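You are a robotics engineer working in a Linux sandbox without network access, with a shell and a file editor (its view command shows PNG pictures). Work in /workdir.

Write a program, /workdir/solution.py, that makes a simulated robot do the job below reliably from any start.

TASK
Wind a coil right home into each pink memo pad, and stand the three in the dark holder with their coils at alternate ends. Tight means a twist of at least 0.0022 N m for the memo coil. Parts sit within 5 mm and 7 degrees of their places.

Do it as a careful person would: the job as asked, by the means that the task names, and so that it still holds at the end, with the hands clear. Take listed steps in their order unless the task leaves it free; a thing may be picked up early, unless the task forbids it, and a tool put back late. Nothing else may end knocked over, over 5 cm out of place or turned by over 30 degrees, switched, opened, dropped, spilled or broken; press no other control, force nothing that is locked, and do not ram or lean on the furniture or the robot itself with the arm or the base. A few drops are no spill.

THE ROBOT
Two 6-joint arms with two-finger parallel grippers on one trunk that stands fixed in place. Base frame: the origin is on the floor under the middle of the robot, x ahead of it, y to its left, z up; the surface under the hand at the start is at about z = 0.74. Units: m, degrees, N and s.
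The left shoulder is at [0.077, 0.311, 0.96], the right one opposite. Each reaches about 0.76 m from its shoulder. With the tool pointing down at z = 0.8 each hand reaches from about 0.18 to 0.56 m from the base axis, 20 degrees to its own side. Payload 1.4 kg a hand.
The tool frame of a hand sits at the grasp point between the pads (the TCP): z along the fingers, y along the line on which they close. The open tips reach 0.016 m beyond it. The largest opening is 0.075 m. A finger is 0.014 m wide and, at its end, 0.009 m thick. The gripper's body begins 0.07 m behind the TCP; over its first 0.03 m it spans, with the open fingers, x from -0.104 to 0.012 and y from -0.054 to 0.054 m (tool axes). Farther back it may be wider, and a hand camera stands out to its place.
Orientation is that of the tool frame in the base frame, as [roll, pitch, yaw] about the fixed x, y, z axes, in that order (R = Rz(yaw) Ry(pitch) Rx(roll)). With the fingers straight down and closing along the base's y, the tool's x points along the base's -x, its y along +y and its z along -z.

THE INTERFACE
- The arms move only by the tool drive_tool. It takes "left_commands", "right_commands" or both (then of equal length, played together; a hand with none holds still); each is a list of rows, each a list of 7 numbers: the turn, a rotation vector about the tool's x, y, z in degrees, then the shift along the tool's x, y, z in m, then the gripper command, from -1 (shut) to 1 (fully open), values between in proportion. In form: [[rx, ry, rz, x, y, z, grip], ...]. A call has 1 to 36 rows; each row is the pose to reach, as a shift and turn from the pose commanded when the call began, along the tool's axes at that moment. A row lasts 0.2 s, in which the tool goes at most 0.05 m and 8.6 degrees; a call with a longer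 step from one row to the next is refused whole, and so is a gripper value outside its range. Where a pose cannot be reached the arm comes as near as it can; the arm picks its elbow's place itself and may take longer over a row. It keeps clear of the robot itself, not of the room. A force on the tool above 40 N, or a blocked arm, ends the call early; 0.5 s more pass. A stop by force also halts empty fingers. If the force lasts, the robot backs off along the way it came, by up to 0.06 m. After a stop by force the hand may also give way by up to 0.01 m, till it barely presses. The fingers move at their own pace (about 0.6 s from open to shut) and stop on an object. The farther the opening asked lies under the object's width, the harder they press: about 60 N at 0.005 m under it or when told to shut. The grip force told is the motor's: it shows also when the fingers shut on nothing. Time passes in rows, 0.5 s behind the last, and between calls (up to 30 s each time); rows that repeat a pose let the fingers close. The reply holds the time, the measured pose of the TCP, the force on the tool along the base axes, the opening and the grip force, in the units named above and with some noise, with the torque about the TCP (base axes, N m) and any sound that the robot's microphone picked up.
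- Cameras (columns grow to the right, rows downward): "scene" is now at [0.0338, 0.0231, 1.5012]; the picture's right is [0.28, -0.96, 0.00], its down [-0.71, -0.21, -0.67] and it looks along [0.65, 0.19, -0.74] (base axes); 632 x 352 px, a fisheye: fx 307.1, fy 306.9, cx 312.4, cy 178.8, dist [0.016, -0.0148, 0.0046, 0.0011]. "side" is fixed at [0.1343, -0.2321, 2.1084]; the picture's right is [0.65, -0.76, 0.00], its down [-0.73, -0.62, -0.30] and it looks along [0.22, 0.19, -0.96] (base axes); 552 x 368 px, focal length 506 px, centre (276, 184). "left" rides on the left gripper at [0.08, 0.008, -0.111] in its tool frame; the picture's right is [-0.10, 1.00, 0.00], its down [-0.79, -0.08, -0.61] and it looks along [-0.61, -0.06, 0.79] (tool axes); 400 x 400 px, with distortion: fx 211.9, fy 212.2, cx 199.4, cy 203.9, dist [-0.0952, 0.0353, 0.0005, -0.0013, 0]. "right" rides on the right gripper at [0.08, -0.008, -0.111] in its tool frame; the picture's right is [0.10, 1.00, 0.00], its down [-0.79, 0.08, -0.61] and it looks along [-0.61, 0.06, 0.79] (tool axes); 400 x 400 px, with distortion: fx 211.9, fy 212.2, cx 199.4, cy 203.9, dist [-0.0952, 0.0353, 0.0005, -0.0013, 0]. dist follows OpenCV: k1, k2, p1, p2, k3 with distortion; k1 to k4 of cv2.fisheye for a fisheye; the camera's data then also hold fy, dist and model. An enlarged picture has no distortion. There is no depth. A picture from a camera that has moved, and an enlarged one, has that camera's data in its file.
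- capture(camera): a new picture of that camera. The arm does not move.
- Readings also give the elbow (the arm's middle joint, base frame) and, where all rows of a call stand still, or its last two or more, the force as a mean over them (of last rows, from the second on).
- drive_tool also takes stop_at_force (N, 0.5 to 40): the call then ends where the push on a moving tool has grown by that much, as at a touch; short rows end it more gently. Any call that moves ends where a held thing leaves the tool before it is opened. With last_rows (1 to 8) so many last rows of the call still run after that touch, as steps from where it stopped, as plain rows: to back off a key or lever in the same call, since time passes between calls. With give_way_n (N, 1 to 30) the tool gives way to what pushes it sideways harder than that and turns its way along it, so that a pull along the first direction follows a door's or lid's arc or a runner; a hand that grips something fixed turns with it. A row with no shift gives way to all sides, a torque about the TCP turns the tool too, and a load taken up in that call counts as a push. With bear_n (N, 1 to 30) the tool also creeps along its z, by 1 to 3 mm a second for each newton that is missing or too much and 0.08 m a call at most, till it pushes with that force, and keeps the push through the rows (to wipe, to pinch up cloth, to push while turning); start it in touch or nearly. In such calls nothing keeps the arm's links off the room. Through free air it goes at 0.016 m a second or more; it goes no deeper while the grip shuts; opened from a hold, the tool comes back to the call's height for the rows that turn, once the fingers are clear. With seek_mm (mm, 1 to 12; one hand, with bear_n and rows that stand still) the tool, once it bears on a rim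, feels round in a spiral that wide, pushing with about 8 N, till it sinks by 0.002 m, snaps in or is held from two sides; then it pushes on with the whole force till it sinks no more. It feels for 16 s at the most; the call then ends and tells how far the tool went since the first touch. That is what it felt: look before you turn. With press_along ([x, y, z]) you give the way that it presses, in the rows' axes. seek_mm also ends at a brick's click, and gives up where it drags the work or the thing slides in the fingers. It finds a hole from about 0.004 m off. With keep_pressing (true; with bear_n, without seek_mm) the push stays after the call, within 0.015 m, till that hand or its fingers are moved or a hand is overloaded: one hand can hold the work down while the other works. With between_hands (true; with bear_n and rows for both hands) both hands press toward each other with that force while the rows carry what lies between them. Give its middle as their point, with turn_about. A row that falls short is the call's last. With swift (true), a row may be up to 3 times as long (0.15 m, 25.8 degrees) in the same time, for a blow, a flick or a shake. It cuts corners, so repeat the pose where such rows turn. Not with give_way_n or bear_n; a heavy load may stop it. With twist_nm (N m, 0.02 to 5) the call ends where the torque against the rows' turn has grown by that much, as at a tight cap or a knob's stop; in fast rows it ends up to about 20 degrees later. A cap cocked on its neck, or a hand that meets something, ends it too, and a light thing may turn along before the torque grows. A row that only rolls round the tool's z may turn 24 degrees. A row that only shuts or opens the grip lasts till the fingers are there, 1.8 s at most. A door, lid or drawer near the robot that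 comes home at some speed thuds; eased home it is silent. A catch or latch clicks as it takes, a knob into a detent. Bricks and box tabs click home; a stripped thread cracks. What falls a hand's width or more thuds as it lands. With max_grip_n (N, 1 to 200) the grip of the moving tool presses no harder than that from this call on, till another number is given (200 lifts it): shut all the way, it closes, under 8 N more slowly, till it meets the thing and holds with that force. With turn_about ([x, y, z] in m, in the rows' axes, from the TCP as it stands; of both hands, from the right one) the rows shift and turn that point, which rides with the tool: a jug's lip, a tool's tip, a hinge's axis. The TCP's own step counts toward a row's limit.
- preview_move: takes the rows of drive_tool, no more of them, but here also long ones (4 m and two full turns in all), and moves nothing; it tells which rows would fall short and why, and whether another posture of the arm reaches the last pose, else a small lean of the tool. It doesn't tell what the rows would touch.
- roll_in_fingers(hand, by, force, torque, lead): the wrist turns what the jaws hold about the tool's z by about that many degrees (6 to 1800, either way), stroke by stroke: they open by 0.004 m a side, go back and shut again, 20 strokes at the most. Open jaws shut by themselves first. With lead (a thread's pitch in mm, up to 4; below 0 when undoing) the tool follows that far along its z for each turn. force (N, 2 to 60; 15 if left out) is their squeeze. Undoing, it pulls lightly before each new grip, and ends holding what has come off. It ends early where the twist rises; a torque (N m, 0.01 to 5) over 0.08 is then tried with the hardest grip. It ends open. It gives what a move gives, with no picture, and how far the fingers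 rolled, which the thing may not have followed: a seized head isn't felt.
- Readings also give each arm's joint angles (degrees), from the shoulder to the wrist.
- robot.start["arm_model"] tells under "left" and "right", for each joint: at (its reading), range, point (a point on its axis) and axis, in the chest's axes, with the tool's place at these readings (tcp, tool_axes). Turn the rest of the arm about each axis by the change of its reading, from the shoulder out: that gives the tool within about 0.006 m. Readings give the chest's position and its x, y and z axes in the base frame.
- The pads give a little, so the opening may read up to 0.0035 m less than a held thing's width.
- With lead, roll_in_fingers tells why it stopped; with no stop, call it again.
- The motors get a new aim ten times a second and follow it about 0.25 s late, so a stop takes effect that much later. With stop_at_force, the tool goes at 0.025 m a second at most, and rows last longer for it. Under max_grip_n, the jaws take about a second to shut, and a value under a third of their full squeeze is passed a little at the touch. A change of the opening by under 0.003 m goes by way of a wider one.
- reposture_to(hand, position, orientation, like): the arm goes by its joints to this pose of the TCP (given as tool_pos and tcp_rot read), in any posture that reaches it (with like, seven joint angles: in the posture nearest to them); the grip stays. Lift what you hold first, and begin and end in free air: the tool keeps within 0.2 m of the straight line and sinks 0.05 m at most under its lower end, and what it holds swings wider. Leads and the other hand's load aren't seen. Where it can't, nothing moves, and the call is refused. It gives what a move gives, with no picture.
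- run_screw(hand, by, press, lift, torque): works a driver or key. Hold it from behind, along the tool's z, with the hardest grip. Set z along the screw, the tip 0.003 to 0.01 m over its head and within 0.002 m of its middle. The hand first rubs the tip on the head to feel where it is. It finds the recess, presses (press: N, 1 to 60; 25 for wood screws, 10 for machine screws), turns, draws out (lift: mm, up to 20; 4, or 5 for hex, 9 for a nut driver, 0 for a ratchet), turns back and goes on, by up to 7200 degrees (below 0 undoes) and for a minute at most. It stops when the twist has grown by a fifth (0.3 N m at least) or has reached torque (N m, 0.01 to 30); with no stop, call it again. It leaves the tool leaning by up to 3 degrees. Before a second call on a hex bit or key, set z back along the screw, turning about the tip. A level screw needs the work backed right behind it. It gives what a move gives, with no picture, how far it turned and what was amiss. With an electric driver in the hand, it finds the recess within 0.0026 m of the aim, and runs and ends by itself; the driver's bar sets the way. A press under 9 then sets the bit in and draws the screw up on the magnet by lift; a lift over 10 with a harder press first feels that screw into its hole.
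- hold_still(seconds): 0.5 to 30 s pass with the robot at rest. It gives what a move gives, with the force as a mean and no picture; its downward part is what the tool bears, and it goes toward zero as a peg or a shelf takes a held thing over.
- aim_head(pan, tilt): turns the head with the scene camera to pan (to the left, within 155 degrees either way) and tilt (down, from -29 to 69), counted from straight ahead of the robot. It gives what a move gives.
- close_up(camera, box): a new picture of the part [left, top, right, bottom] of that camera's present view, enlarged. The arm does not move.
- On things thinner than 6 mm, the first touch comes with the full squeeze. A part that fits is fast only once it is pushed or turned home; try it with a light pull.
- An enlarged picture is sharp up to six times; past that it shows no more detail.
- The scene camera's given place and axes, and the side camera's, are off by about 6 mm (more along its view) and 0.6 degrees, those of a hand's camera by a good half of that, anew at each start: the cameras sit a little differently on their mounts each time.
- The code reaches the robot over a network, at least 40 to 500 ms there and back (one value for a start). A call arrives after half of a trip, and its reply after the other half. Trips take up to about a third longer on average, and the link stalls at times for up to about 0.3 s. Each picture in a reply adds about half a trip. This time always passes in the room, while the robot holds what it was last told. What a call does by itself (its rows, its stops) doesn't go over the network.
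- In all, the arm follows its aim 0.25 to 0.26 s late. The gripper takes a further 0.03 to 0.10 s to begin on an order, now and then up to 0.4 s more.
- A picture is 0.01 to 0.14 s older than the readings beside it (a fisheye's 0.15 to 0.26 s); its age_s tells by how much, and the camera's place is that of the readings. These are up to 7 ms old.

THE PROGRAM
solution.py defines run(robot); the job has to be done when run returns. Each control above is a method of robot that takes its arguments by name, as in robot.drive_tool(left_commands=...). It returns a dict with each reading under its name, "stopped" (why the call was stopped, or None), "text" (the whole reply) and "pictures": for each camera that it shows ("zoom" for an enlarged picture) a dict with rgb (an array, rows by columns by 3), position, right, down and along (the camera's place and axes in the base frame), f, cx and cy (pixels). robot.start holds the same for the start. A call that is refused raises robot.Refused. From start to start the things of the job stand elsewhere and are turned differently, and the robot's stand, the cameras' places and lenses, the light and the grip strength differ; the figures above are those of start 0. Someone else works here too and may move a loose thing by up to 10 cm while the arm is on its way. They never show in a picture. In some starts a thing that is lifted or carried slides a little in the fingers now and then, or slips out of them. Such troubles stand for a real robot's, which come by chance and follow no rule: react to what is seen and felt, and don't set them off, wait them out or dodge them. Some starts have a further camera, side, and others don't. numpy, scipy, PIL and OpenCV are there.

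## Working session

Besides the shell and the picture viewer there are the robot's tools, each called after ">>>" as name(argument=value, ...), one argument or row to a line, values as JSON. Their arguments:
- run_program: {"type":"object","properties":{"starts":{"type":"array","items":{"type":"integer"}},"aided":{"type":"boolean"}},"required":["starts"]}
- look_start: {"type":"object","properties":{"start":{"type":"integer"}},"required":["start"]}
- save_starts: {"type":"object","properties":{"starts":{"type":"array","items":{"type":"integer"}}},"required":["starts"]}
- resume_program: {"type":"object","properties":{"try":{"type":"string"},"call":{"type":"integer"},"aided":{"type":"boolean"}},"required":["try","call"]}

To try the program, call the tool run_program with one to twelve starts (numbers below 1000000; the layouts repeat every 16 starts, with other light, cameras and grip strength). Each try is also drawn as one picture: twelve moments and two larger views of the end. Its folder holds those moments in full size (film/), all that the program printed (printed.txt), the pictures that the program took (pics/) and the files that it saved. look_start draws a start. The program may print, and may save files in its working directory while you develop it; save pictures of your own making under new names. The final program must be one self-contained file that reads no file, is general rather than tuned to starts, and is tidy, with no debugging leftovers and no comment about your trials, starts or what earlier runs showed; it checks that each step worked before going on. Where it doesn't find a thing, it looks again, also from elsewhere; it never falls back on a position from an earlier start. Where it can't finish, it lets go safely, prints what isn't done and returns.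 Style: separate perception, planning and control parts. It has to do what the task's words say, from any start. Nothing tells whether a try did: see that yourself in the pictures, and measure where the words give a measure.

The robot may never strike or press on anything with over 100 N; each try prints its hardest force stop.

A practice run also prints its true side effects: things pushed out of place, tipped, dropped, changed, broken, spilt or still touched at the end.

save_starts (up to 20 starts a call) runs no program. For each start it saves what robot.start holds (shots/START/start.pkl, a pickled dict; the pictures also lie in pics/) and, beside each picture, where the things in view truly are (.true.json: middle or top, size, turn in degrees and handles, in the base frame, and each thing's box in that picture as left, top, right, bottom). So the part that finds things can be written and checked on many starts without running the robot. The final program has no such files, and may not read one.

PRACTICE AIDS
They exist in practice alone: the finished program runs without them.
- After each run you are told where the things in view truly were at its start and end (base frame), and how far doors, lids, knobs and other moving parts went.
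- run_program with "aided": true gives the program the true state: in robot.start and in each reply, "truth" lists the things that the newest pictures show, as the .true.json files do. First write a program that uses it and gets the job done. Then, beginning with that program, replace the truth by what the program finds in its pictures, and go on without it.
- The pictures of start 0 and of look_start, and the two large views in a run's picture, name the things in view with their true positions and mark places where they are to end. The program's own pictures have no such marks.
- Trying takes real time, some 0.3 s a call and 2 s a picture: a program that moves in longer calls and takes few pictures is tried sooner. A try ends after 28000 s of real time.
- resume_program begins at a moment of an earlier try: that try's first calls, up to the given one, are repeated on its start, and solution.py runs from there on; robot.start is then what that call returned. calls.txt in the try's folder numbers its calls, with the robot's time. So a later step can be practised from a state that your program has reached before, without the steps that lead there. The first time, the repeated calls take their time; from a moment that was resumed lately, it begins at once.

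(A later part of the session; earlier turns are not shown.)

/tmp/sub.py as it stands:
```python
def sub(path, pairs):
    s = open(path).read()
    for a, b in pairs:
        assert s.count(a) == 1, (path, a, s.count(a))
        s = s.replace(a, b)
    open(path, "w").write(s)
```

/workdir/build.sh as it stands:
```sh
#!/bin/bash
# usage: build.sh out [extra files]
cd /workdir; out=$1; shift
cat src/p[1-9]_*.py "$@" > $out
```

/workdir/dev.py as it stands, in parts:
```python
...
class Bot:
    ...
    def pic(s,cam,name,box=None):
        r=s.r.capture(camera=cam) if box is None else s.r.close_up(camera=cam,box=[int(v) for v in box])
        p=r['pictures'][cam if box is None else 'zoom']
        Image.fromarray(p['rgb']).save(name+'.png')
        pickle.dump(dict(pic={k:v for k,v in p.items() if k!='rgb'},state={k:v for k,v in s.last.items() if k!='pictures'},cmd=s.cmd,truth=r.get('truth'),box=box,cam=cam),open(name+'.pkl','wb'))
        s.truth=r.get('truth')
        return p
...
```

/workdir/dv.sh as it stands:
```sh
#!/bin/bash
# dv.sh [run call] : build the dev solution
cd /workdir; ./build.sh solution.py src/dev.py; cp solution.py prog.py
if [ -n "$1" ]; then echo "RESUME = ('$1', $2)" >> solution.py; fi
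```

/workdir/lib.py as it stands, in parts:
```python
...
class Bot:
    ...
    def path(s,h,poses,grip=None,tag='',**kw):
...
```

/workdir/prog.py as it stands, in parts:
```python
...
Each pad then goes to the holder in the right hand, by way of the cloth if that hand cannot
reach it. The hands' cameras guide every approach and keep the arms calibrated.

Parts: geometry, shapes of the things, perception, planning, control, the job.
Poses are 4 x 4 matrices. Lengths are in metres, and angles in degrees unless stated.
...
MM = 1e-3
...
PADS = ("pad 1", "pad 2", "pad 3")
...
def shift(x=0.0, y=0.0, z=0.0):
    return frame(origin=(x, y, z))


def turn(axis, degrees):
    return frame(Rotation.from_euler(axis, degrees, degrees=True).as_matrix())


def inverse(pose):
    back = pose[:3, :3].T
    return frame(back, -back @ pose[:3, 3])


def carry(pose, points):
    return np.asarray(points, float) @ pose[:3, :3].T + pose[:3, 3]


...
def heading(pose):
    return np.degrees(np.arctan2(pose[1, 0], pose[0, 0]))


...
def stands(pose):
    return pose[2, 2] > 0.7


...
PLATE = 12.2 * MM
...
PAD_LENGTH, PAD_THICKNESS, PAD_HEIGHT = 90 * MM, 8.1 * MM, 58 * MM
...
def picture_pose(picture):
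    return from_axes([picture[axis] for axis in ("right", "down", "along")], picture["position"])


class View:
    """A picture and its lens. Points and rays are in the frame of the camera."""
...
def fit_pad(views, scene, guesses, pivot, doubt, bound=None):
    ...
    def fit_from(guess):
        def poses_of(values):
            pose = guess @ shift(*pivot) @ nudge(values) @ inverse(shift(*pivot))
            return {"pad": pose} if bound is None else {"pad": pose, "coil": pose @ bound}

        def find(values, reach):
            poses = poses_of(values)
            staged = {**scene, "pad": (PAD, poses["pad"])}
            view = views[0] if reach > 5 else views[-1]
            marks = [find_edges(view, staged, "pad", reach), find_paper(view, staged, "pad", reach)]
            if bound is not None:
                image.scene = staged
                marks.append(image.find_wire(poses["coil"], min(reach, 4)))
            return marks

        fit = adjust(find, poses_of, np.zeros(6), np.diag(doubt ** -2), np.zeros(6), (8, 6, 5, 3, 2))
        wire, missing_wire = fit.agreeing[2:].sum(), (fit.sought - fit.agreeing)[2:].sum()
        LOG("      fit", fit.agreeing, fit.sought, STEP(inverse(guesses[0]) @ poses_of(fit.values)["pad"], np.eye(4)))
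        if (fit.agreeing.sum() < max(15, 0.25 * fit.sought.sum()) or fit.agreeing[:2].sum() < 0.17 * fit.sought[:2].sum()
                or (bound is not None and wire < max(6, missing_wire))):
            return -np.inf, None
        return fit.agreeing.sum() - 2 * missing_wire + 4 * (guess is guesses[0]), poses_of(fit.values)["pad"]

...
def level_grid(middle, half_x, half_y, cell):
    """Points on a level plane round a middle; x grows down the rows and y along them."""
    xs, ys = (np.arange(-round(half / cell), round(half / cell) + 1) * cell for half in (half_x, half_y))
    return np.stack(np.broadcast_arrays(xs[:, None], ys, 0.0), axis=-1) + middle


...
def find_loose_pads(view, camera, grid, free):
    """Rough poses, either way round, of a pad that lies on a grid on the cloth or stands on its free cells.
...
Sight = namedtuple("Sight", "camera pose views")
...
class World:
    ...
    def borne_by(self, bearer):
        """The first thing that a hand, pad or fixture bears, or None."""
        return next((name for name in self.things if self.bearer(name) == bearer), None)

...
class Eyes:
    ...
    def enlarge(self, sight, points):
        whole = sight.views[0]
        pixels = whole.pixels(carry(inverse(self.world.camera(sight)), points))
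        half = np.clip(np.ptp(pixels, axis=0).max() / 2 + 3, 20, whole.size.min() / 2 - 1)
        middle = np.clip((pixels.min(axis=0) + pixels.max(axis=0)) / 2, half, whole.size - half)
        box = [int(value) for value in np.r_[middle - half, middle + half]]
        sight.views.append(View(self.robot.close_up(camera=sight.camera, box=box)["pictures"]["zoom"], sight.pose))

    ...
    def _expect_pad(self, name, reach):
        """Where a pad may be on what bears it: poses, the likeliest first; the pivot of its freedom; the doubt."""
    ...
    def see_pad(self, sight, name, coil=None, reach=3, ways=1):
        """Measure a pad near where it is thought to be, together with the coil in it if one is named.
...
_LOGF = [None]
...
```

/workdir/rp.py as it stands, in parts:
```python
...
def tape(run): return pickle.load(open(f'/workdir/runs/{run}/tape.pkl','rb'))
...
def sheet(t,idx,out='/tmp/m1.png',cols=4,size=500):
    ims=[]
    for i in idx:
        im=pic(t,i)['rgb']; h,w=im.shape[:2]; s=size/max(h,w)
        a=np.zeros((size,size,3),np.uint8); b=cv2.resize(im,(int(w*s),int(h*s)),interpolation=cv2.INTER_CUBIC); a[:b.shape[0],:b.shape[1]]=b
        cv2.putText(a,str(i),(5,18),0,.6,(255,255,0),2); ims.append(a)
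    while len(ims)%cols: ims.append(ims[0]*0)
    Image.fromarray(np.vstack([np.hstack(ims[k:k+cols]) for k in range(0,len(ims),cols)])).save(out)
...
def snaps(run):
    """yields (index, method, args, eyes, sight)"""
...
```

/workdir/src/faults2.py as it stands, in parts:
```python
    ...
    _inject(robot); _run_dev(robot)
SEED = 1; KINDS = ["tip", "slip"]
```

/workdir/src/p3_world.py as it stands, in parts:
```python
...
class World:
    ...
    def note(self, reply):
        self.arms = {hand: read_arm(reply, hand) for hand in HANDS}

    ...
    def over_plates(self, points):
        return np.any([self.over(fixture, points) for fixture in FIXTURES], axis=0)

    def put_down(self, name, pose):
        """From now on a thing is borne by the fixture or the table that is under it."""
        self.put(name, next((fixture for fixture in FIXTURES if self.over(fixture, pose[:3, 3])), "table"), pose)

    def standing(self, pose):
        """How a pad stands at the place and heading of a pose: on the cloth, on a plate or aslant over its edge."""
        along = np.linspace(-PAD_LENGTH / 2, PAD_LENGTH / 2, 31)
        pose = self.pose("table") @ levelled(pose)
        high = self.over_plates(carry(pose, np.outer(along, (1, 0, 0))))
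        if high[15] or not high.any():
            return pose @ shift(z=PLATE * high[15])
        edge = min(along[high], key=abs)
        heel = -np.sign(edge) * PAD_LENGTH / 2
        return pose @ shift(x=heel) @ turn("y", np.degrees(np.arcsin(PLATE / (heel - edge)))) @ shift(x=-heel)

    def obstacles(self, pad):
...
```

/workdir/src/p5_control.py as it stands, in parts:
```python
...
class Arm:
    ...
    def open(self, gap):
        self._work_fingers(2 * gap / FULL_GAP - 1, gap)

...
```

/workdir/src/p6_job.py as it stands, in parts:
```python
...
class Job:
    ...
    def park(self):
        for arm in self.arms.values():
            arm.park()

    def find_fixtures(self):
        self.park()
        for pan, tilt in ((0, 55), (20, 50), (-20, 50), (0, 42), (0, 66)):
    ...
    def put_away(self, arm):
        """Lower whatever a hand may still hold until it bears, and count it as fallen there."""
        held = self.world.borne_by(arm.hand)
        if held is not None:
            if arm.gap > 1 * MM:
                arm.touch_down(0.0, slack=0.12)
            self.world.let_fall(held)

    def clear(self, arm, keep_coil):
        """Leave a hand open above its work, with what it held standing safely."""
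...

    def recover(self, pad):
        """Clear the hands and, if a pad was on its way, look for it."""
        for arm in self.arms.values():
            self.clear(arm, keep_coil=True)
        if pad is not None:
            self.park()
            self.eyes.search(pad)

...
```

```bash
cd /workdir; cat > /tmp/ed.py <<'EOF'
import sys; sys.path.insert(0,'/tmp')
from sub import sub
sub('src/p6_job.py',[
('''            for arm in self.arms.values():
                with suppress(*self.mishaps):
                    self.clear(arm, keep_coil=False)
        for arm in self.arms.values():
''','''            for arm in self.arms.values():
                self.abandon(arm)
        for arm in self.arms.values():
'''),
('''    def recover(self, pad):
''','''    def abandon(self, arm):
        """Free a hand for good: what it holds goes to a proper place or, failing that, is set down where it is."""
        try:
            self.clear(arm, keep_coil=False)
        except self.mishaps:
            for step in (lambda: self.put_away(arm), arm.release):
                with suppress(*self.mishaps):
                    step()

    def recover(self, pad):
'''),
])
sub('src/p2_perception.py',[
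('''        if (fit.agreeing.sum() < max(15, 0.25 * fit.sought.sum()) or fit.agreeing[:2].sum() < 0.17 * fit.sought[:2].sum()
                or (bound is not None and wire < max(6, missing_wire))):
''','''        if (fit.agreeing.sum() < max(15, 0.25 * fit.sought.sum())
                or fit.agreeing[:2].sum() < 0.17 * fit.sought[:2].sum()
                or (bound is not None and wire < max(6, missing_wire))):
''')])
sub('src/p1_geometry.py',[
('''reach it. The hands' cameras guide every approach and keep the arms calibrated.
''','''reach it. The hands' cameras guide every approach and keep the arms calibrated.
A step that fails is taken up again; a pad that has fallen over is first stood up.
''')])
EOF
python3 /tmp/ed.py; ./dv.sh; ./final.sh /tmp/final_check.py
cat > srch.py <<'EOF'
"""srch.py RUN... : replay every head-camera search offline"""
import sys, rp, prog, pickle, numpy as np, cv2, io, time
from prog import *
for run in sys.argv[1:]:
    t=rp.tape(run); sn=list(rp.snaps(run))
    for i,(name,kw,r) in enumerate(t):
        if name=='capture' and kw['camera']=='scene' and i>60 and i+1<len(t) and t[i+1][0]=='close_up':
            j,m,a,make=[s for s in sn if s[0]>i][0] if any(s[0]>i for s in sn) else sn[-1]
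            eyes,_,_=make(); w=eyes.world; pad=a[0]; truth=t[i+1][2].get('truth')
            if pad not in PADS or truth is None: continue
            pads=[x for x in truth if 'pad' in x['name']]
            pose=picture_pose(rp.pic(t,i)); w.playing='scene'
            sight=Sight("scene",pose,[View(rp.pic(t,k),pose) for k in (i,i+1)])
            view,camera=sight.views[-1],w.camera(sight)
            if len(pads)!=3: print(run,i,'pads',len(pads)); continue
            me=pads[PADS.index(pad)]; c=me['centre']
            grid = level_grid((c[0]+.01,c[1]-.03, w.pose("table")[2, 3]), 0.16, 0.16, 1.5 * MM)
            grid[..., 2] += PLATE * w.over_plates(grid)
            free = np.all([(abs(carry(inverse(w.pose(p)), grid))[..., :2] > (60 * MM, 15 * MM)).any(axis=-1) for p in PADS if p != pad], axis=0)
            buf=io.StringIO(); prog._LOGF[0]=buf; t0=time.time()
            out=[]
            for p in find_loose_pads(view,camera,grid,free):
                mid=carry(p,(0,0,PAD_HEIGHT/2))
                s="%s d%.0f a%.0f"%("S" if stands(p) else "L",np.linalg.norm(mid[:2]-c[:2])*1e3,(heading(p)-me['yaw']+90)%180-90)
                w.put_down(pad,p)
                reach,ways=(33,2) if stands(p) else (3,4)
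                k=i+2 if i+2<len(t) and t[i+2][0]=='close_up' else i+1
                s2=Sight("scene",pose,[View(rp.pic(t,q),pose) for q in sorted({i,k})])
                if eyes.see_pad(s2,pad,w.borne_by(pad),reach,ways):
                    q=w.pose(pad); s+=" -> %s tilt %.0f yaw%.0f"%(np.round((carry(q,(0,0,PAD_HEIGHT/2))-c)*1e3).astype(int),np.degrees(np.arccos(q[2,2])),(heading(q)-me['yaw']+180)%360-180)
                    out.append(s); break
                out.append(s+" x")
            print(run[4:],i,pad[-1],c,'t',me['tilt'],out,"%.0fs"%(time.time()-t0))
EOF
nproc; for r in 028_start21 028_start26 028_start29; do python3 srch.py $r & done; wait
```

```text
1878 lines
2
start29 378 1 [0.392, 0.126, 0.781] t 18 ['S d9 a2 x'] 13s
start29 398 1 [0.392, 0.126, 0.781] t 18 ['S d8 a2 x'] 11s
start29 418 1 [0.392, 0.126, 0.781] t 18 ['S d8 a2 x'] 11s
start29 438 1 [0.392, 0.126, 0.781] t 18 ['S d8 a2 x'] 12s
start26 355 1 [0.371, 0.125, 0.777] t 11 ['S d6 a1 -> [0 5 1] tilt 12 yaw1'] 14s
start26 369 1 [0.371, 0.125, 0.777] t 11 ['S d6 a4 -> [-3  6  1] tilt 10 yaw1'] 11s
start26 380 1 [0.371, 0.125, 0.777] t 11 ['S d6 a4 -> [-3  6  1] tilt 10 yaw0'] 12s
start26 391 1 [0.371, 0.125, 0.777] t 11 ['S d6 a4 -> [1 6 1] tilt 13 yaw1'] 11s
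start21 398 1 [0.333, -0.012, 0.746] t 90 ['L d6 a-1 -> [4 5 2] tilt 91 yaw1'] 7s
start21 461 1 [0.34, -0.012, 0.746] t 90 ['L d6 a0 -> [3 4 2] tilt 91 yaw2'] 7s
start21 528 1 [0.338, -0.011, 0.746] t 90 ['L d6 a0 -> [3 5 2] tilt 91 yaw1'] 6s
start21 612 3 [0.404, 0.139, 0.775] t 8 ['S d10 a6 -> [ 4  9 -1] tilt 9 yaw1'] 13s
start21 631 3 [0.404, 0.139, 0.775] t 8 ['S d14 a6 -> [3 9 3] tilt 9 yaw1'] 14s
start21 650 3 [0.404, 0.139, 0.775] t 8 ['S d12 a6 -> [ 5 11  0] tilt 9 yaw1'] 9s
start21 669 3 [0.404, 0.139, 0.775] t 8 ['S d11 a6 -> [ 4 10  1] tilt 9 yaw1'] 9s
```

```bash
cd /workdir; python3 -c "
import rp
t=rp.tape('028_start29'); print([(i,t[i][0][:3]) for i in range(374,400)])
rp.sheet(t,[379,380],cols=2,size=500)"
```

```text
[(374, 'dri'), (375, 'dri'), (376, 'dri'), (377, 'dri'), (378, 'cap'), (379, 'clo'), (380, 'dri'), (381, 'dri'), (382, 'dri'), (383, 'cap'), (384, 'clo'), (385, 'cap'), (386, 'clo'), (387, 'dri'), (388, 'cap'), (389, 'clo'), (390, 'dri'), (391, 'cap'), (392, 'clo'), (393, 'dri'), (394, 'cap'), (395, 'clo'), (396, 'dri'), (397, 'dri'), (398, 'cap'), (399, 'clo')]Traceback (most recent call last):
  File "<string>", line 4, in <module>
    rp.sheet(t,[379,380],cols=2,size=500)
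    ~~~~~~~~^^^^^^^^^^^^^^^^^^^^^^^^^^^^^
  File "/workdir/rp.py", line 12, in sheet
    im=pic(t,i)['rgb']; h,w=im.shape[:2]; s=size/max(h,w)
       ~~~^^^^^
  File "/workdir/rp.py", line 8, in pic
    r=prog._unpack(t[i][2]); return list(r['pictures'].values())[0]
                                    ~~~~~~~~~~~~~~~~~~~~~~~~~~~~^^^
IndexError: list index out of range
```

View /tmp/m1.png

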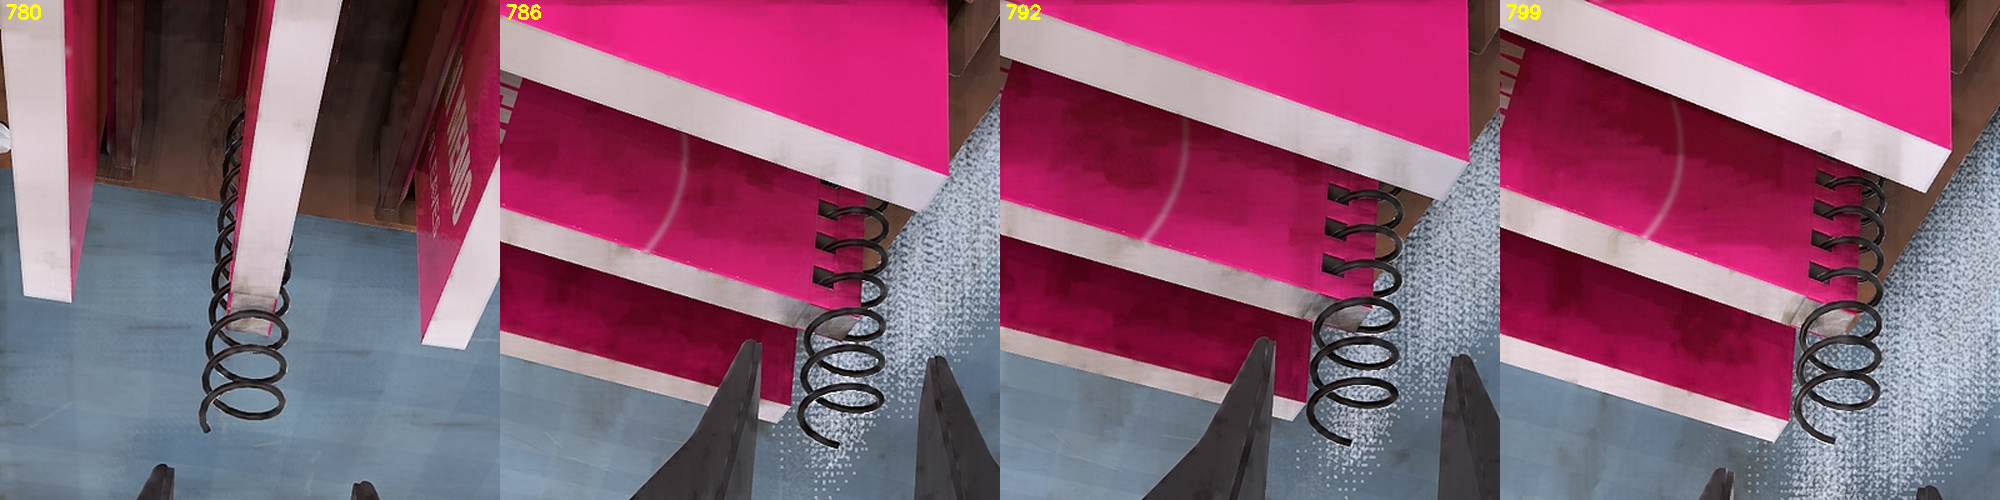

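```bash
cd /workdir; python3 -c "
import rp
t=rp.tape('028_start29')
rp.sheet(t,[379,384,389],cols=3,size=450)"
```

```text
(no output)
```

View /tmp/m1.png

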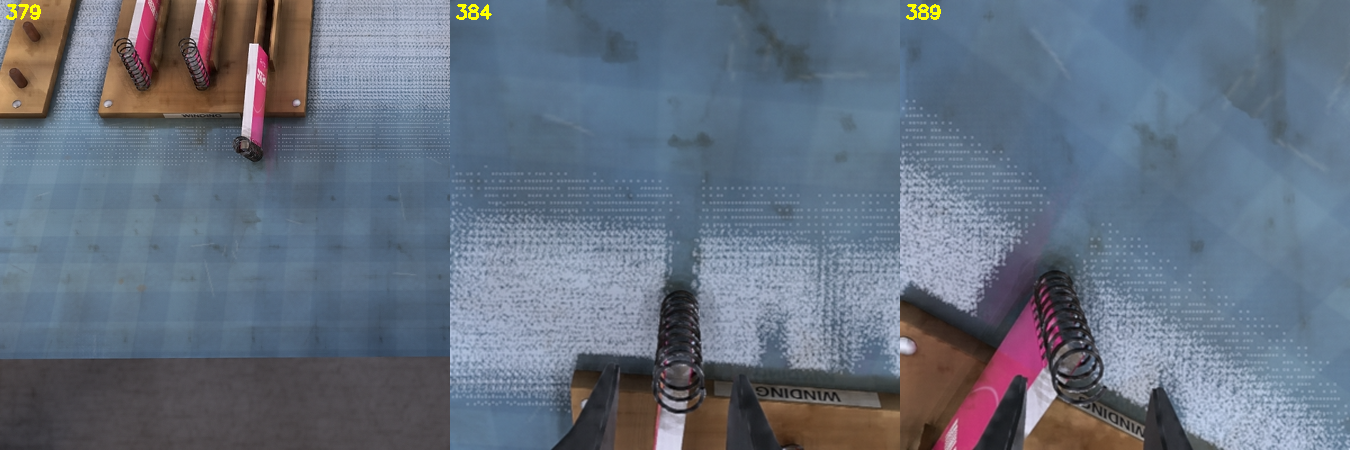

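```bash
cd /workdir; cat > /tmp/ed.py <<'EOF'
import sys; sys.path.insert(0,'/tmp')
from sub import sub
sub('src/p3_world.py',[
('''        if high[15] or not high.any():
            return pose @ shift(z=PLATE * high[15])
        edge = min(along[high], key=abs)
        heel = -np.sign(edge) * PAD_LENGTH / 2
        return pose @ shift(x=heel) @ turn("y", np.degrees(np.arcsin(PLATE / (heel - edge)))) @ shift(x=-heel)
''','''        if not 0 < high.mean() < 0.62:
            return pose @ shift(z=PLATE * high.any())
        low_end = -np.sign(along[high].mean())
        heel, pitch = shift(x=low_end * PAD_LENGTH / 2), np.arcsin(PLATE / ((~high).mean() * PAD_LENGTH))
        return pose @ heel @ turn("y", low_end * np.degrees(pitch)) @ inverse(heel)
''')])
EOF
python3 /tmp/ed.py; ./dv.sh; for r in 028_start29 028_start26; do python3 srch.py $r & done; wait
```

```text
start29 378 1 [0.392, 0.126, 0.781] t 18 ['S d9 a2 x'] 8s
start29 398 1 [0.392, 0.126, 0.781] t 18 ['S d8 a2 x'] 8s
start29 418 1 [0.392, 0.126, 0.781] t 18 ['S d8 a2 x'] 8s
start29 438 1 [0.392, 0.126, 0.781] t 18 ['S d8 a2 x'] 7s
start26 355 1 [0.371, 0.125, 0.777] t 11 ['S d6 a1 -> [0 5 2] tilt 12 yaw1'] 9s
start26 369 1 [0.371, 0.125, 0.777] t 11 ['S d6 a4 -> [2 6 1] tilt 14 yaw1'] 8s
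start26 380 1 [0.371, 0.125, 0.777] t 11 ['S d6 a4 -> [2 6 1] tilt 14 yaw1'] 9s
start26 391 1 [0.371, 0.125, 0.777] t 11 ['S d6 a4 -> [2 6 1] tilt 14 yaw1'] 8s
```

```bash
cd /workdir; cat > /tmp/q.py <<'EOF'
import sys; sys.path.insert(0,'/workdir')
import rp, prog, numpy as np, io
from prog import *
run='028_start29'; i=378
t=rp.tape(run); sn=list(rp.snaps(run))
j,m,a,make=[s for s in sn if s[0]>i][0]
eyes,_,_=make(); w=eyes.world; pad=a[0]
print([ (x['name'],x['centre'],x['yaw'],x['tilt']) for x in t[i+1][2]['truth']][:1], w.pose('rack')[:3,3], w.pose(pad)[:3,3])
pose=picture_pose(rp.pic(t,i)); w.playing='scene'
sight=Sight("scene",pose,[View(rp.pic(t,k),pose) for k in (i,i+1)])
c=[0.392,0.126]
grid = level_grid((c[0]+.01,c[1]-.03, w.pose("table")[2, 3]), 0.16, 0.16, 1.5 * MM)
grid[..., 2] += PLATE * w.over_plates(grid)
free=np.ones(grid.shape[:2],bool)&np.all([(abs(carry(inverse(w.pose(p)), grid))[..., :2] > (60 * MM, 15 * MM)).any(axis=-1) for p in PADS if p != pad], axis=0)
for p in find_loose_pads(sight.views[-1],w.camera(sight),grid,free):
    print(p[:3,3],heading(p)); w.put_down(pad,p)
    for q in eyes._expect_pad(pad,33)[0]: print(np.round(carry(q,(0,0,.029))*1e3), round(np.degrees(np.arccos(min(1,q[2,2])))),end='; ')
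    prog._LOGF[0]=sys.stdout
    eyes.see_pad(sight,pad,w.borne_by(pad),33,1)
EOF
python3 /tmp/q.py
```

```text
[('punched memo pad', [0.392, 0.126, 0.781], -2.0, 18)] [0.46 0.19 0.76] [0.32 0.13 0.74]
[0.39 0.14 0.74] 0.0
[381. 135. 783.] 14; [352. 135. 779.] 9; [358. 135. 780.] 9; [363. 135. 780.] 10; [369. 135. 781.] 11; [374. 135. 782.] 12; [379. 135. 783.] 14; [384. 135. 784.] 15; [388. 135. 785.] 17; [392. 135. 787.] 20; [411. 135. 785.] 0; [417. 135. 785.] 0; [423. 135. 785.] 0;       fit [15  2  0] [20  4  0] deg [-0.67 -1.5  -0.  ] mm [ 5.85 -0.74  0.04]
      fit [1 2 0] [56 60  0] deg [0.17 5.67 2.71] mm [-32.17  -1.56   3.7 ]
      fit [0 2 0] [53 57  0] deg [0.12 5.   2.02] mm [-26.31  -1.79   2.73]
      fit [0 3 0] [48 54  0] deg [ 0.01  4.23 -0.61] mm [-20.43  -2.27   1.85]
      fit [6 9 0] [18 37  6] deg [0.47 3.68 0.61] mm [5.31 0.57 0.25]
      fit [7 5 0] [23 38  0] deg [-0.34  1.91 -3.26] mm [ 5.57 -0.71  0.12]
      fit [16  0  0] [20  3  0] deg [-0.6  -1.43 -0.53] mm [ 5.62 -1.42 -0.  ]
      fit [17  3  0] [18  4  0] deg [-0.61 -2.42  2.12] mm [6.01 0.3  0.06]
      fit [15  3  0] [18  4  0] deg [-0.06 -3.11  0.41] mm [ 6.24 -0.77  0.1 ]
      fit [0 1 0] [1 1 3] deg [ 0.01 -6.19 -0.21] mm [14.27  0.4   1.15]
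      fit [0 0 0] [0 0 0] deg [ 0.   14.31  0.  ] mm [21.97  0.   -4.49]
      fit [0 0 0] [0 0 0] deg [ 0.   14.31  0.  ] mm [27.78  0.   -5.98]
      fit [0 0 0] [0 0 0] deg [ 0.   14.31  0.  ] mm [33.6   0.   -7.46]
```

```bash
cd /workdir; python3 - <<'EOF'
s=open('srch.py').read()
s=s.replace("            if pad not in PADS","            w.note(t[[k for k in range(i) if t[k][0]=='drive_tool'][-1]][2])\n            if pad not in PADS")
open('srch.py','w').write(s)
EOF
(python3 srch.py 028_start29 028_start28 028_start30 028_start16 028_start17 028_start18 & python3 srch.py 027_start0 027_start1 027_start10 027_start12 027_start13 027_start14 027_start15 ; wait) 2>&1 | sort | uniq | awk '{k=$1" "$3" "$4" "$5" "$6; if(!(k in s)){s[k]=1; print}}' | cut -c1-150
```

```text
start0 424 1 [0.373, -0.099, 0.746] t 90 ['L d4 a2 -> [-3  4  0] tilt 91 yaw2'] 4s
start0 590 3 [0.386, -0.057, 0.746] t 90 ['L d6 a2 -> [-3  4 -1] tilt 89 yaw2'] 4s
start0 728 2 [0.407, -0.229, 0.752] t 90 ['L d5 a-1 -> [ 1  5 -2] tilt 91 yaw1'] 4s
start0 810 2 [0.268, 0.029, 0.769] t 0 ['S d5 a1 -> [-5  3  2] tilt 0 yaw1'] 9s
start1 416 1 [0.374, -0.088, 0.769] t 0 ['S d3 a1 -> [-4 -2 -5] tilt 0 yaw-0'] 9s
start1 474 3 [0.369, 0.079, 0.769] t 0 ['S d6 a2 -> [-5 -2 -4] tilt 0 yaw-0'] 9s
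start1 549 2 [0.323, -0.002, 0.746] t 90 ['L d7 a-1 -> [-5 -2 -6] tilt 90 yaw-0'] 4s
start10 360 1 [0.312, 0.07, 0.769] t 0 ['S d2 a2 -> [2 3 2] tilt 0 yaw1'] 9s
start10 424 3 [0.34, 0.236, 0.769] t 0 ['S d2 a0 -> [0 4 2] tilt 0 yaw1'] 9s
start12 403 1 [0.374, -0.153, 0.746] t 90 ['L d13 a1 -> [ 6 12 -6] tilt 91 yaw2'] 4s
start12 549 3 [0.317, -0.027, 0.746] t 90 ['L d11 a1 -> [ 2 10 -6] tilt 90 yaw1'] 4s
start12 610 3 [0.303, 0.073, 0.769] t 0 ['S d11 a1 -> [-2 10 -3] tilt 0 yaw1'] 8s
start12 677 2 [0.326, 0.004, 0.746] t 90 ['L d11 a2 -> [ 1 11 -5] tilt 90 yaw1'] 4s
start13 354 1 [0.31, 0.065, 0.769] t 0 ['S d3 a2 -> [-2  3  3] tilt 0 yaw0'] 9s
start13 456 3 [0.33, 0.003, 0.746] t 90 ['L d5 a2 -> [ 2  5 -2] tilt 89 yaw1'] 4s
start13 568 2 [0.339, 0.161, 0.746] t 90 ['L d6 a2 -> [ 0  6 -4] tilt 90 yaw1'] 5s
start14 352 1 [0.361, 0.048, 0.769] t 0 ['S d4 a4 -> [-3  3 -4] tilt 0 yaw1'] 13s
start14 411 3 [0.516, 0.185, 0.781] t 0 [] 1s
start14 429 3 [0.358, 0.108, 0.746] t 90 ['L d4 a0 -> [-2  3 -6] tilt 90 yaw1'] 5s
start14 536 2 [0.365, 0.106, 0.769] t 0 ['S d4 a1 -> [-4  4 -2] tilt 0 yaw1'] 11s
start15 359 1 [0.33, 0.123, 0.769] t 0 ['S d7 a0 x'] 8s
start15 412 3 [0.326, 0.08, 0.746] t 90 ['L d9 a-2 -> [-8 -4 -3] tilt 90 yaw-1'] 4s
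start15 544 2 [0.265, 0.008, 0.746] t 90 ['L d12 a-2 -> [-10  -4  -3] tilt 89 yaw-1'] 4s
start16 434 1 [0.369, -0.196, 0.769] t 0 ['S d9 a0 -> [ 0  6 -1] tilt 0 yaw1'] 9s
start16 533 3 [0.356, -0.138, 0.769] t 0 ['S d6 a2 -> [-2  7  0] tilt 0 yaw1'] 8s
start16 585 2 [0.409, 0.037, 0.776] t 9 ['S d11 a0 -> [-6  8  0] tilt 9 yaw1'] 9s
start17 386 1 [0.374, -0.13, 0.746] t 90 ['L d4 a3 -> [-4  1  1] tilt 91 yaw1'] 5s
start17 435 1 [0.344, -0.007, 0.746] t 90 ['L d4 a-1 -> [-5  0  1] tilt 91 yaw1'] 4s
start17 521 3 [0.328, -0.062, 0.746] t 90 ['L d5 a0 -> [-5 -2 -2] tilt 90 yaw-0'] 4s
start17 623 2 [0.316, 0.012, 0.746] t 90 ['L d6 a-2 -> [-5 -2 -2] tilt 90 yaw-0'] 5s
start18 417 1 [0.378, -0.046, 0.746] t 90 ['L d5 a1 -> [-4 -1 -5] tilt 91 yaw-1'] 5s
start18 462 1 [0.347, 0.004, 0.746] t 90 ['L d4 a-1 -> [-3  0 -4] tilt 91 yaw-1'] 6s
start18 582 3 [0.39, 0.029, 0.746] t 90 ['L d5 a-2 -> [-3 -2 -5] tilt 90 yaw-0'] 6s
start18 626 3 [0.372, -0.052, 0.746] t 90 ['L d6 a0 -> [-4 -3 -4] tilt 90 yaw-1'] 6s
start18 749 2 [0.36, -0.061, 0.769] t 0 ['S d7 a0 -> [-5 -3 -2] tilt 0 yaw-1'] 12s
start18 765 2 [0.375, -0.024, 0.769] t 0 ['S d7 a2 -> [-5 -3 -2] tilt 0 yaw-1'] 10s
start28 406 1 [0.373, -0.06, 0.746] t 90 ['L d12 a2 -> [ 2 13 -1] tilt 91 yaw1'] 4s
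start28 470 1 [0.338, -0.003, 0.746] t 90 ['L d11 a3 -> [ 0 11 -2] tilt 91 yaw2'] 4s
start28 537 1 [0.339, -0.004, 0.746] t 90 ['L d11 a2 -> [ 0 12 -3] tilt 91 yaw1'] 4s
start28 611 3 [0.398, 0.093, 0.769] t 0 ['S d12 a3 -> [-5 13  2] tilt 0 yaw2'] 9s
start29 378 1 [0.392, 0.126, 0.781] t 18 ['S d9 a2 -> [-1  8  5] tilt 18 yaw1'] 9s
start30 347 1 [0.361, 0.046, 0.769] t 0 ['S d1 a3 -> [-1  3  0] tilt 0 yaw1'] 9s
start30 416 3 [0.382, 0.166, 0.746] t 90 ['L d6 a0 -> [-2  6 -4] tilt 90 yaw2'] 4s
start30 433 3 [0.337, 0.005, 0.746] t 90 ['L d6 a1 -> [ 2  5 -5] tilt 90 yaw1'] 3s
start30 459 3 [0.364, -0.07, 0.746] t 90 ['L d5 a3 -> [ 3  4 -5] tilt 90 yaw1'] 4s
```

```bash
cd /workdir; sed -i 's/^SEED = 1;/SEED = 2;/' src/faults2.py; ./build.sh solution.py src/dev.py src/faults2.py; python3 -c "import ast;ast.parse(open('solution.py').read())"; rm -rf src_029; cp -r src src_029; df -h . | tail -1
```

```text
/dev/vda        252G  5.9G   76G   8% /
```

>>> run_program(
  starts=[32,33,34,35,36,37,39,42,44,45,46,47],
  aided=true,
)

```text
start 32: the program ran to its end; ended at 1676 s after 756 calls; force stops 0; side effects: none; picture: runs/029_start32/film.png
truly, at the start (base frame, m): punched memo pad middle [0.515, -0.025, 0.781], turned 0.0 degrees; punched memo pad middle [0.515, 0.03, 0.781], turned 0.0 degrees; punched memo pad middle [0.515, 0.085, 0.781], turned 0.0 degrees; memo coil middle [0.475, 0.2, 0.79], turned -90.0 degrees; memo coil middle [0.525, 0.2, 0.79], turned -90.0 degrees; memo coil middle [0.575, 0.2, 0.79], turned -90.0 degrees
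truly, at the end (base frame, m): punched memo pad middle [0.515, -0.304, 0.781], turned -1.0 degrees; punched memo pad middle [0.515, -0.27, 0.781], turned 179.0 degrees; punched memo pad middle [0.515, -0.236, 0.781], turned -1.0 degrees; memo coil middle [0.471, -0.303, 0.792], turned -80.0 degrees; memo coil middle [0.559, -0.271, 0.792], turned 110.0 degrees; memo coil middle [0.471, -0.235, 0.792], turned -70.0 degrees
Trying again: injected slip
Trying again: injected drop
Trying again: injected drop
Done: three bound pads stand in the holder.
real 2366 s

start 33: the program ran to its end; ended at 1939 s after 776 calls; force stops 0; side effects: none; picture: runs/029_start33/film.png
truly, at the start (base frame, m): punched memo pad middle [0.515, -0.025, 0.781], turned 0.0 degrees; punched memo pad middle [0.515, 0.03, 0.781], turned 0.0 degrees; punched memo pad middle [0.515, 0.085, 0.781], turned 0.0 degrees; memo coil middle [0.475, 0.2, 0.79], turned -90.0 degrees; memo coil middle [0.525, 0.2, 0.79], turned -90.0 degrees; memo coil middle [0.575, 0.2, 0.79], turned -90.0 degrees
truly, at the end (base frame, m): punched memo pad middle [0.514, -0.305, 0.781], turned 0.0 degrees; punched memo pad middle [0.352, 0.025, 0.769], turned -79.0 degrees; punched memo pad middle [0.514, -0.236, 0.781], turned 0.0 degrees; memo coil middle [0.47, -0.304, 0.792], turned -90.0 degrees; memo coil middle [0.344, 0.068, 0.78], turned -149.0 degrees; memo coil middle [0.47, -0.236, 0.792], turned -67.0 degrees
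Trying again: injected slip
Trying again: injected drop
Trying again: injected slide
Trying again: pad 2 was not found
Trying again: pad 2 was not found
Trying again: pad 2 was not found
Giving up: pad 2 was not found
Not done: coil 1 is not known to be wound home into pad 1; coil 2 is not known to be wound home into pad 2; pad 2 does not stand in its place in the holder; coil 3 is not known to be wound home into pad 3
real 2573 s

start 34: the program ran to its end; ended at 1577 s after 673 calls; force stops 0; side effects: none; picture: runs/029_start34/film.png
truly, at the start (base frame, m): punched memo pad middle [0.515, 0.025, 0.781], turned 0.0 degrees; punched memo pad middle [0.515, 0.08, 0.781], turned 0.0 degrees; punched memo pad middle [0.515, 0.135, 0.781], turned 0.0 degrees; memo coil middle [0.475, 0.25, 0.79], turned -90.0 degrees; memo coil middle [0.525, 0.25, 0.79], turned -90.0 degrees; memo coil middle [0.575, 0.25, 0.79], turned -90.0 degrees
truly, at the end (base frame, m): punched memo pad middle [0.514, -0.254, 0.781], turned 0.0 degrees; punched memo pad middle [0.514, -0.22, 0.781], turned 179.0 degrees; punched memo pad middle [0.513, -0.186, 0.781], turned 0.0 degrees; memo coil middle [0.47, -0.254, 0.792], turned -71.0 degrees; memo coil middle [0.558, -0.221, 0.792], turned 110.0 degrees; memo coil middle [0.469, -0.186, 0.792], turned -50.0 degrees
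Trying again: injected slip
Trying again: injected drop
Trying again: injected drop
Done: three bound pads stand in the holder.
real 2241 s

start 35: the program ran to its end; ended at 1951 s after 776 calls; force stops 0; side effects: none; picture: runs/029_start35/film.png
truly, at the start (base frame, m): punched memo pad middle [0.515, 0.075, 0.781], turned 0.0 degrees; punched memo pad middle [0.515, 0.13, 0.781], turned 0.0 degrees; punched memo pad middle [0.515, 0.185, 0.781], turned 0.0 degrees; memo coil middle [0.475, 0.3, 0.79], turned -90.0 degrees; memo coil middle [0.525, 0.3, 0.79], turned -90.0 degrees; memo coil middle [0.575, 0.3, 0.79], turned -90.0 degrees
truly, at the end (base frame, m): punched memo pad middle [0.516, -0.204, 0.781], turned -1.0 degrees; punched memo pad middle [0.514, -0.17, 0.781], turned 179.0 degrees; punched memo pad middle [0.515, -0.136, 0.781], turned -1.0 degrees; memo coil middle [0.472, -0.203, 0.792], turned -72.0 degrees; memo coil middle [0.558, -0.171, 0.792], turned 114.0 degrees; memo coil middle [0.471, -0.135, 0.792], turned -51.0 degrees
Trying again: injected drop
Trying again: injected slip
Trying again: injected drop
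Trying again: pad 2 was not found
Done: three bound pads stand in the holder.
real 2539 s

start 36: the program ran to its end; ended at 1613 s after 693 calls; force stops 0; side effects: none; picture: runs/029_start36/film.png
truly, at the start (base frame, m): punched memo pad middle [0.515, 0.025, 0.781], turned 0.0 degrees; punched memo pad middle [0.515, 0.08, 0.781], turned 0.0 degrees; punched memo pad middle [0.515, 0.135, 0.781], turned 0.0 degrees; memo coil middle [0.475, 0.25, 0.79], turned -90.0 degrees; memo coil middle [0.525, 0.25, 0.79], turned -90.0 degrees; memo coil middle [0.575, 0.25, 0.79], turned -90.0 degrees
truly, at the end (base frame, m): punched memo pad middle [0.516, -0.254, 0.781], turned -1.0 degrees; punched memo pad middle [0.514, -0.22, 0.781], turned 179.0 degrees; punched memo pad middle [0.516, -0.186, 0.781], turned -1.0 degrees; memo coil middle [0.472, -0.253, 0.792], turned -67.0 degrees; memo coil middle [0.558, -0.221, 0.792], turned 110.0 degrees; memo coil middle [0.472, -0.185, 0.792], turned -71.0 degrees
Trying again: injected drop
Trying again: injected slip
Trying again: injected slip
Done: three bound pads stand in the holder.
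real 2125 s

start 37: the program ran to its end; ended at 1548 s after 652 calls; force stops 0; side effects: none; picture: runs/029_start37/film.png
truly, at the start (base frame, m): punched memo pad middle [0.515, 0.025, 0.781], turned 0.0 degrees; punched memo pad middle [0.515, 0.08, 0.781], turned 0.0 degrees; punched memo pad middle [0.515, 0.135, 0.781], turned 0.0 degrees; memo coil middle [0.475, 0.25, 0.79], turned -90.0 degrees; memo coil middle [0.525, 0.25, 0.79], turned -90.0 degrees; memo coil middle [0.575, 0.25, 0.79], turned -90.0 degrees
truly, at the end (base frame, m): punched memo pad middle [0.516, -0.254, 0.781], turned -1.0 degrees; punched memo pad middle [0.517, -0.22, 0.781], turned 179.0 degrees; punched memo pad middle [0.514, -0.186, 0.781], turned -1.0 degrees; memo coil middle [0.472, -0.253, 0.792], turned -68.0 degrees; memo coil middle [0.561, -0.221, 0.792], turned 110.0 degrees; memo coil middle [0.47, -0.185, 0.792], turned -70.0 degrees
Trying again: injected slip
Trying again: injected slip
Trying again: injected slip
Done: three bound pads stand in the holder.
real 2272 s

start 39: the program ran to its end; ended at 1389 s after 587 calls; force stops 0; side effects: none; picture: runs/029_start39/film.png
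truly, at the start (base frame, m): punched memo pad middle [0.515, 0.025, 0.781], turned 0.0 degrees; punched memo pad middle [0.515, 0.08, 0.781], turned 0.0 degrees; punched memo pad middle [0.515, 0.135, 0.781], turned 0.0 degrees; memo coil middle [0.475, 0.25, 0.79], turned -90.0 degrees; memo coil middle [0.525, 0.25, 0.79], turned -90.0 degrees; memo coil middle [0.575, 0.25, 0.79], turned -90.0 degrees
truly, at the end (base frame, m): punched memo pad middle [0.514, -0.255, 0.781], turned 0.0 degrees; punched memo pad middle [0.342, 0.026, 0.746], turned 159.0 degrees; punched memo pad middle [0.513, -0.186, 0.781], turned 0.0 degrees; memo coil middle [0.47, -0.254, 0.792], turned -67.0 degrees; memo coil middle [0.379, -0.001, 0.747], turned 159.0 degrees; memo coil middle [0.469, -0.186, 0.792], turned -66.0 degrees
Trying again: injected slip
Trying again: injected drop
Trying again: injected drop
Trying again: the left hand did not get to where it was sent
Trying again: the left hand did not get to where it was sent
Trying again: the left hand did not get to where it was sent
Giving up: the left hand did not get to where it was sent
Not done: coil 1 is not known to be wound home into pad 1; coil 2 is not known to be wound home into pad 2; pad 2 does not stand in its place in the holder; coil 3 is not known to be wound home into pad 3
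real 1777 s

start 42: the program ran to its end; ended at 1906 s after 690 calls; force stops 0; side effects: none; picture: runs/029_start42/film.png
truly, at the start (base frame, m): punched memo pad middle [0.465, 0.125, 0.781], turned 0.0 degrees; punched memo pad middle [0.465, 0.18, 0.781], turned 0.0 degrees; punched memo pad middle [0.465, 0.235, 0.781], turned 0.0 degrees; memo coil middle [0.425, 0.35, 0.79], turned -90.0 degrees; memo coil middle [0.475, 0.35, 0.79], turned -90.0 degrees; memo coil middle [0.525, 0.35, 0.79], turned -90.0 degrees
truly, at the end (base frame, m): punched memo pad middle [0.464, -0.154, 0.781], turned -1.0 degrees; punched memo pad middle [0.468, -0.121, 0.781], turned 180.0 degrees; punched memo pad middle [0.463, -0.086, 0.781], turned -1.0 degrees; memo coil middle [0.42, -0.153, 0.792], turned -71.0 degrees; memo coil middle [0.512, -0.121, 0.792], turned 110.0 degrees; memo coil middle [0.419, -0.086, 0.792], turned -70.0 degrees
Trying again: injected drop
Trying again: injected slip
Trying again: injected slip
Done: three bound pads stand in the holder.
real 2429 s

start 44: the program ran to its end; ended at 1419 s after 584 calls; force stops 0; side effects: none; picture: runs/029_start44/film.png
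truly, at the start (base frame, m): punched memo pad middle [0.515, -0.025, 0.781], turned 0.0 degrees; punched memo pad middle [0.515, 0.03, 0.781], turned 0.0 degrees; punched memo pad middle [0.515, 0.085, 0.781], turned 0.0 degrees; memo coil middle [0.475, 0.2, 0.79], turned -90.0 degrees; memo coil middle [0.525, 0.2, 0.79], turned -90.0 degrees; memo coil middle [0.575, 0.2, 0.79], turned -90.0 degrees
truly, at the end (base frame, m): punched memo pad middle [0.513, -0.305, 0.781], turned 0.0 degrees; punched memo pad middle [0.516, 0.03, 0.781], turned -1.0 degrees; punched memo pad middle [0.321, -0.001, 0.746], turned -59.0 degrees; memo coil middle [0.469, -0.305, 0.792], turned -88.0 degrees; memo coil middle [0.472, 0.031, 0.792], turned -67.0 degrees; memo coil middle [0.289, 0.031, 0.747], turned -59.0 degrees
Trying again: coil 3 did not enter pad 3
Trying again: coil 3 did not enter pad 3
Trying again: injected slip
Trying again: injected drop
Trying again: pad 3 was not found
Trying again: pad 3 was not found
Trying again: pad 3 was not found
Giving up: pad 3 was not found
Not done: coil 1 is not known to be wound home into pad 1; coil 2 is not known to be wound home into pad 2; pad 2 does not stand in its place in the holder; coil 3 is not known to be wound home into pad 3; pad 3 does not stand in its place in the holder
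real 2080 s

start 45: the program ran to its end; ended at 1768 s after 700 calls; force stops 0; side effects: none; picture: runs/029_start45/film.png
truly, at the start (base frame, m): punched memo pad middle [0.465, 0.125, 0.781], turned 0.0 degrees; punched memo pad middle [0.465, 0.18, 0.781], turned 0.0 degrees; punched memo pad middle [0.465, 0.235, 0.781], turned 0.0 degrees; memo coil middle [0.425, 0.35, 0.79], turned -90.0 degrees; memo coil middle [0.475, 0.35, 0.79], turned -90.0 degrees; memo coil middle [0.525, 0.35, 0.79], turned -90.0 degrees
truly, at the end (base frame, m): punched memo pad middle [0.463, -0.154, 0.781], turned -1.0 degrees; punched memo pad middle [0.466, -0.12, 0.781], turned 179.0 degrees; punched memo pad middle [0.463, -0.086, 0.781], turned -1.0 degrees; memo coil middle [0.419, -0.153, 0.792], turned -70.0 degrees; memo coil middle [0.51, -0.121, 0.792], turned 110.0 degrees; memo coil middle [0.419, -0.085, 0.792], turned -70.0 degrees
Trying again: injected slip
Trying again: injected drop
Trying again: injected drop
Done: three bound pads stand in the holder.
real 2330 s

start 46: the program ran to its end; ended at 1685 s after 636 calls; force stops 0; side effects: none; picture: runs/029_start46/film.png
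truly, at the start (base frame, m): punched memo pad middle [0.515, 0.075, 0.781], turned 0.0 degrees; punched memo pad middle [0.515, 0.13, 0.781], turned 0.0 degrees; punched memo pad middle [0.515, 0.185, 0.781], turned 0.0 degrees; memo coil middle [0.475, 0.3, 0.79], turned -90.0 degrees; memo coil middle [0.525, 0.3, 0.79], turned -90.0 degrees; memo coil middle [0.575, 0.3, 0.79], turned -90.0 degrees
truly, at the end (base frame, m): punched memo pad middle [0.514, -0.204, 0.781], turned -1.0 degrees; punched memo pad middle [0.517, -0.17, 0.781], turned 179.0 degrees; punched memo pad middle [0.512, -0.136, 0.781], turned 0.0 degrees; memo coil middle [0.47, -0.203, 0.792], turned -68.0 degrees; memo coil middle [0.561, -0.171, 0.792], turned 109.0 degrees; memo coil middle [0.468, -0.136, 0.792], turned -70.0 degrees
Trying again: injected drop
Trying again: injected slip
Trying again: injected slip
Trying again: coil 3 stopped before it was home
Done: three bound pads stand in the holder.
real 2187 s

start 47: the program ran to its end; ended at 1562 s after 653 calls; force stops 0; side effects: none; picture: runs/029_start47/film.png
truly, at the start (base frame, m): punched memo pad middle [0.465, 0.125, 0.781], turned 0.0 degrees; punched memo pad middle [0.465, 0.18, 0.781], turned 0.0 degrees; punched memo pad middle [0.465, 0.235, 0.781], turned 0.0 degrees; memo coil middle [0.425, 0.35, 0.79], turned -90.0 degrees; memo coil middle [0.475, 0.35, 0.79], turned -90.0 degrees; memo coil middle [0.525, 0.35, 0.79], turned -90.0 degrees
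truly, at the end (base frame, m): punched memo pad middle [0.463, -0.155, 0.781], turned 0.0 degrees; punched memo pad middle [0.301, 0.018, 0.769], turned -79.0 degrees; punched memo pad middle [0.464, -0.086, 0.781], turned 0.0 degrees; memo coil middle [0.419, -0.155, 0.792], turned -69.0 degrees; memo coil middle [0.293, 0.062, 0.78], turned -148.0 degrees; memo coil middle [0.42, -0.086, 0.793], turned -64.0 degrees
Trying again: injected slip
Trying again: injected drop
Trying again: injected slide
Trying again: pad 2 was not found
Trying again: pad 2 was not found
Trying again: the right hand met nothing to set its load on
Giving up: the right hand met nothing to set its load on
Not done: coil 1 is not known to be wound home into pad 1; coil 2 is not known to be wound home into pad 2; pad 2 does not stand in its place in the holder; coil 3 is not known to be wound home into pad 3
real 2357 s
```

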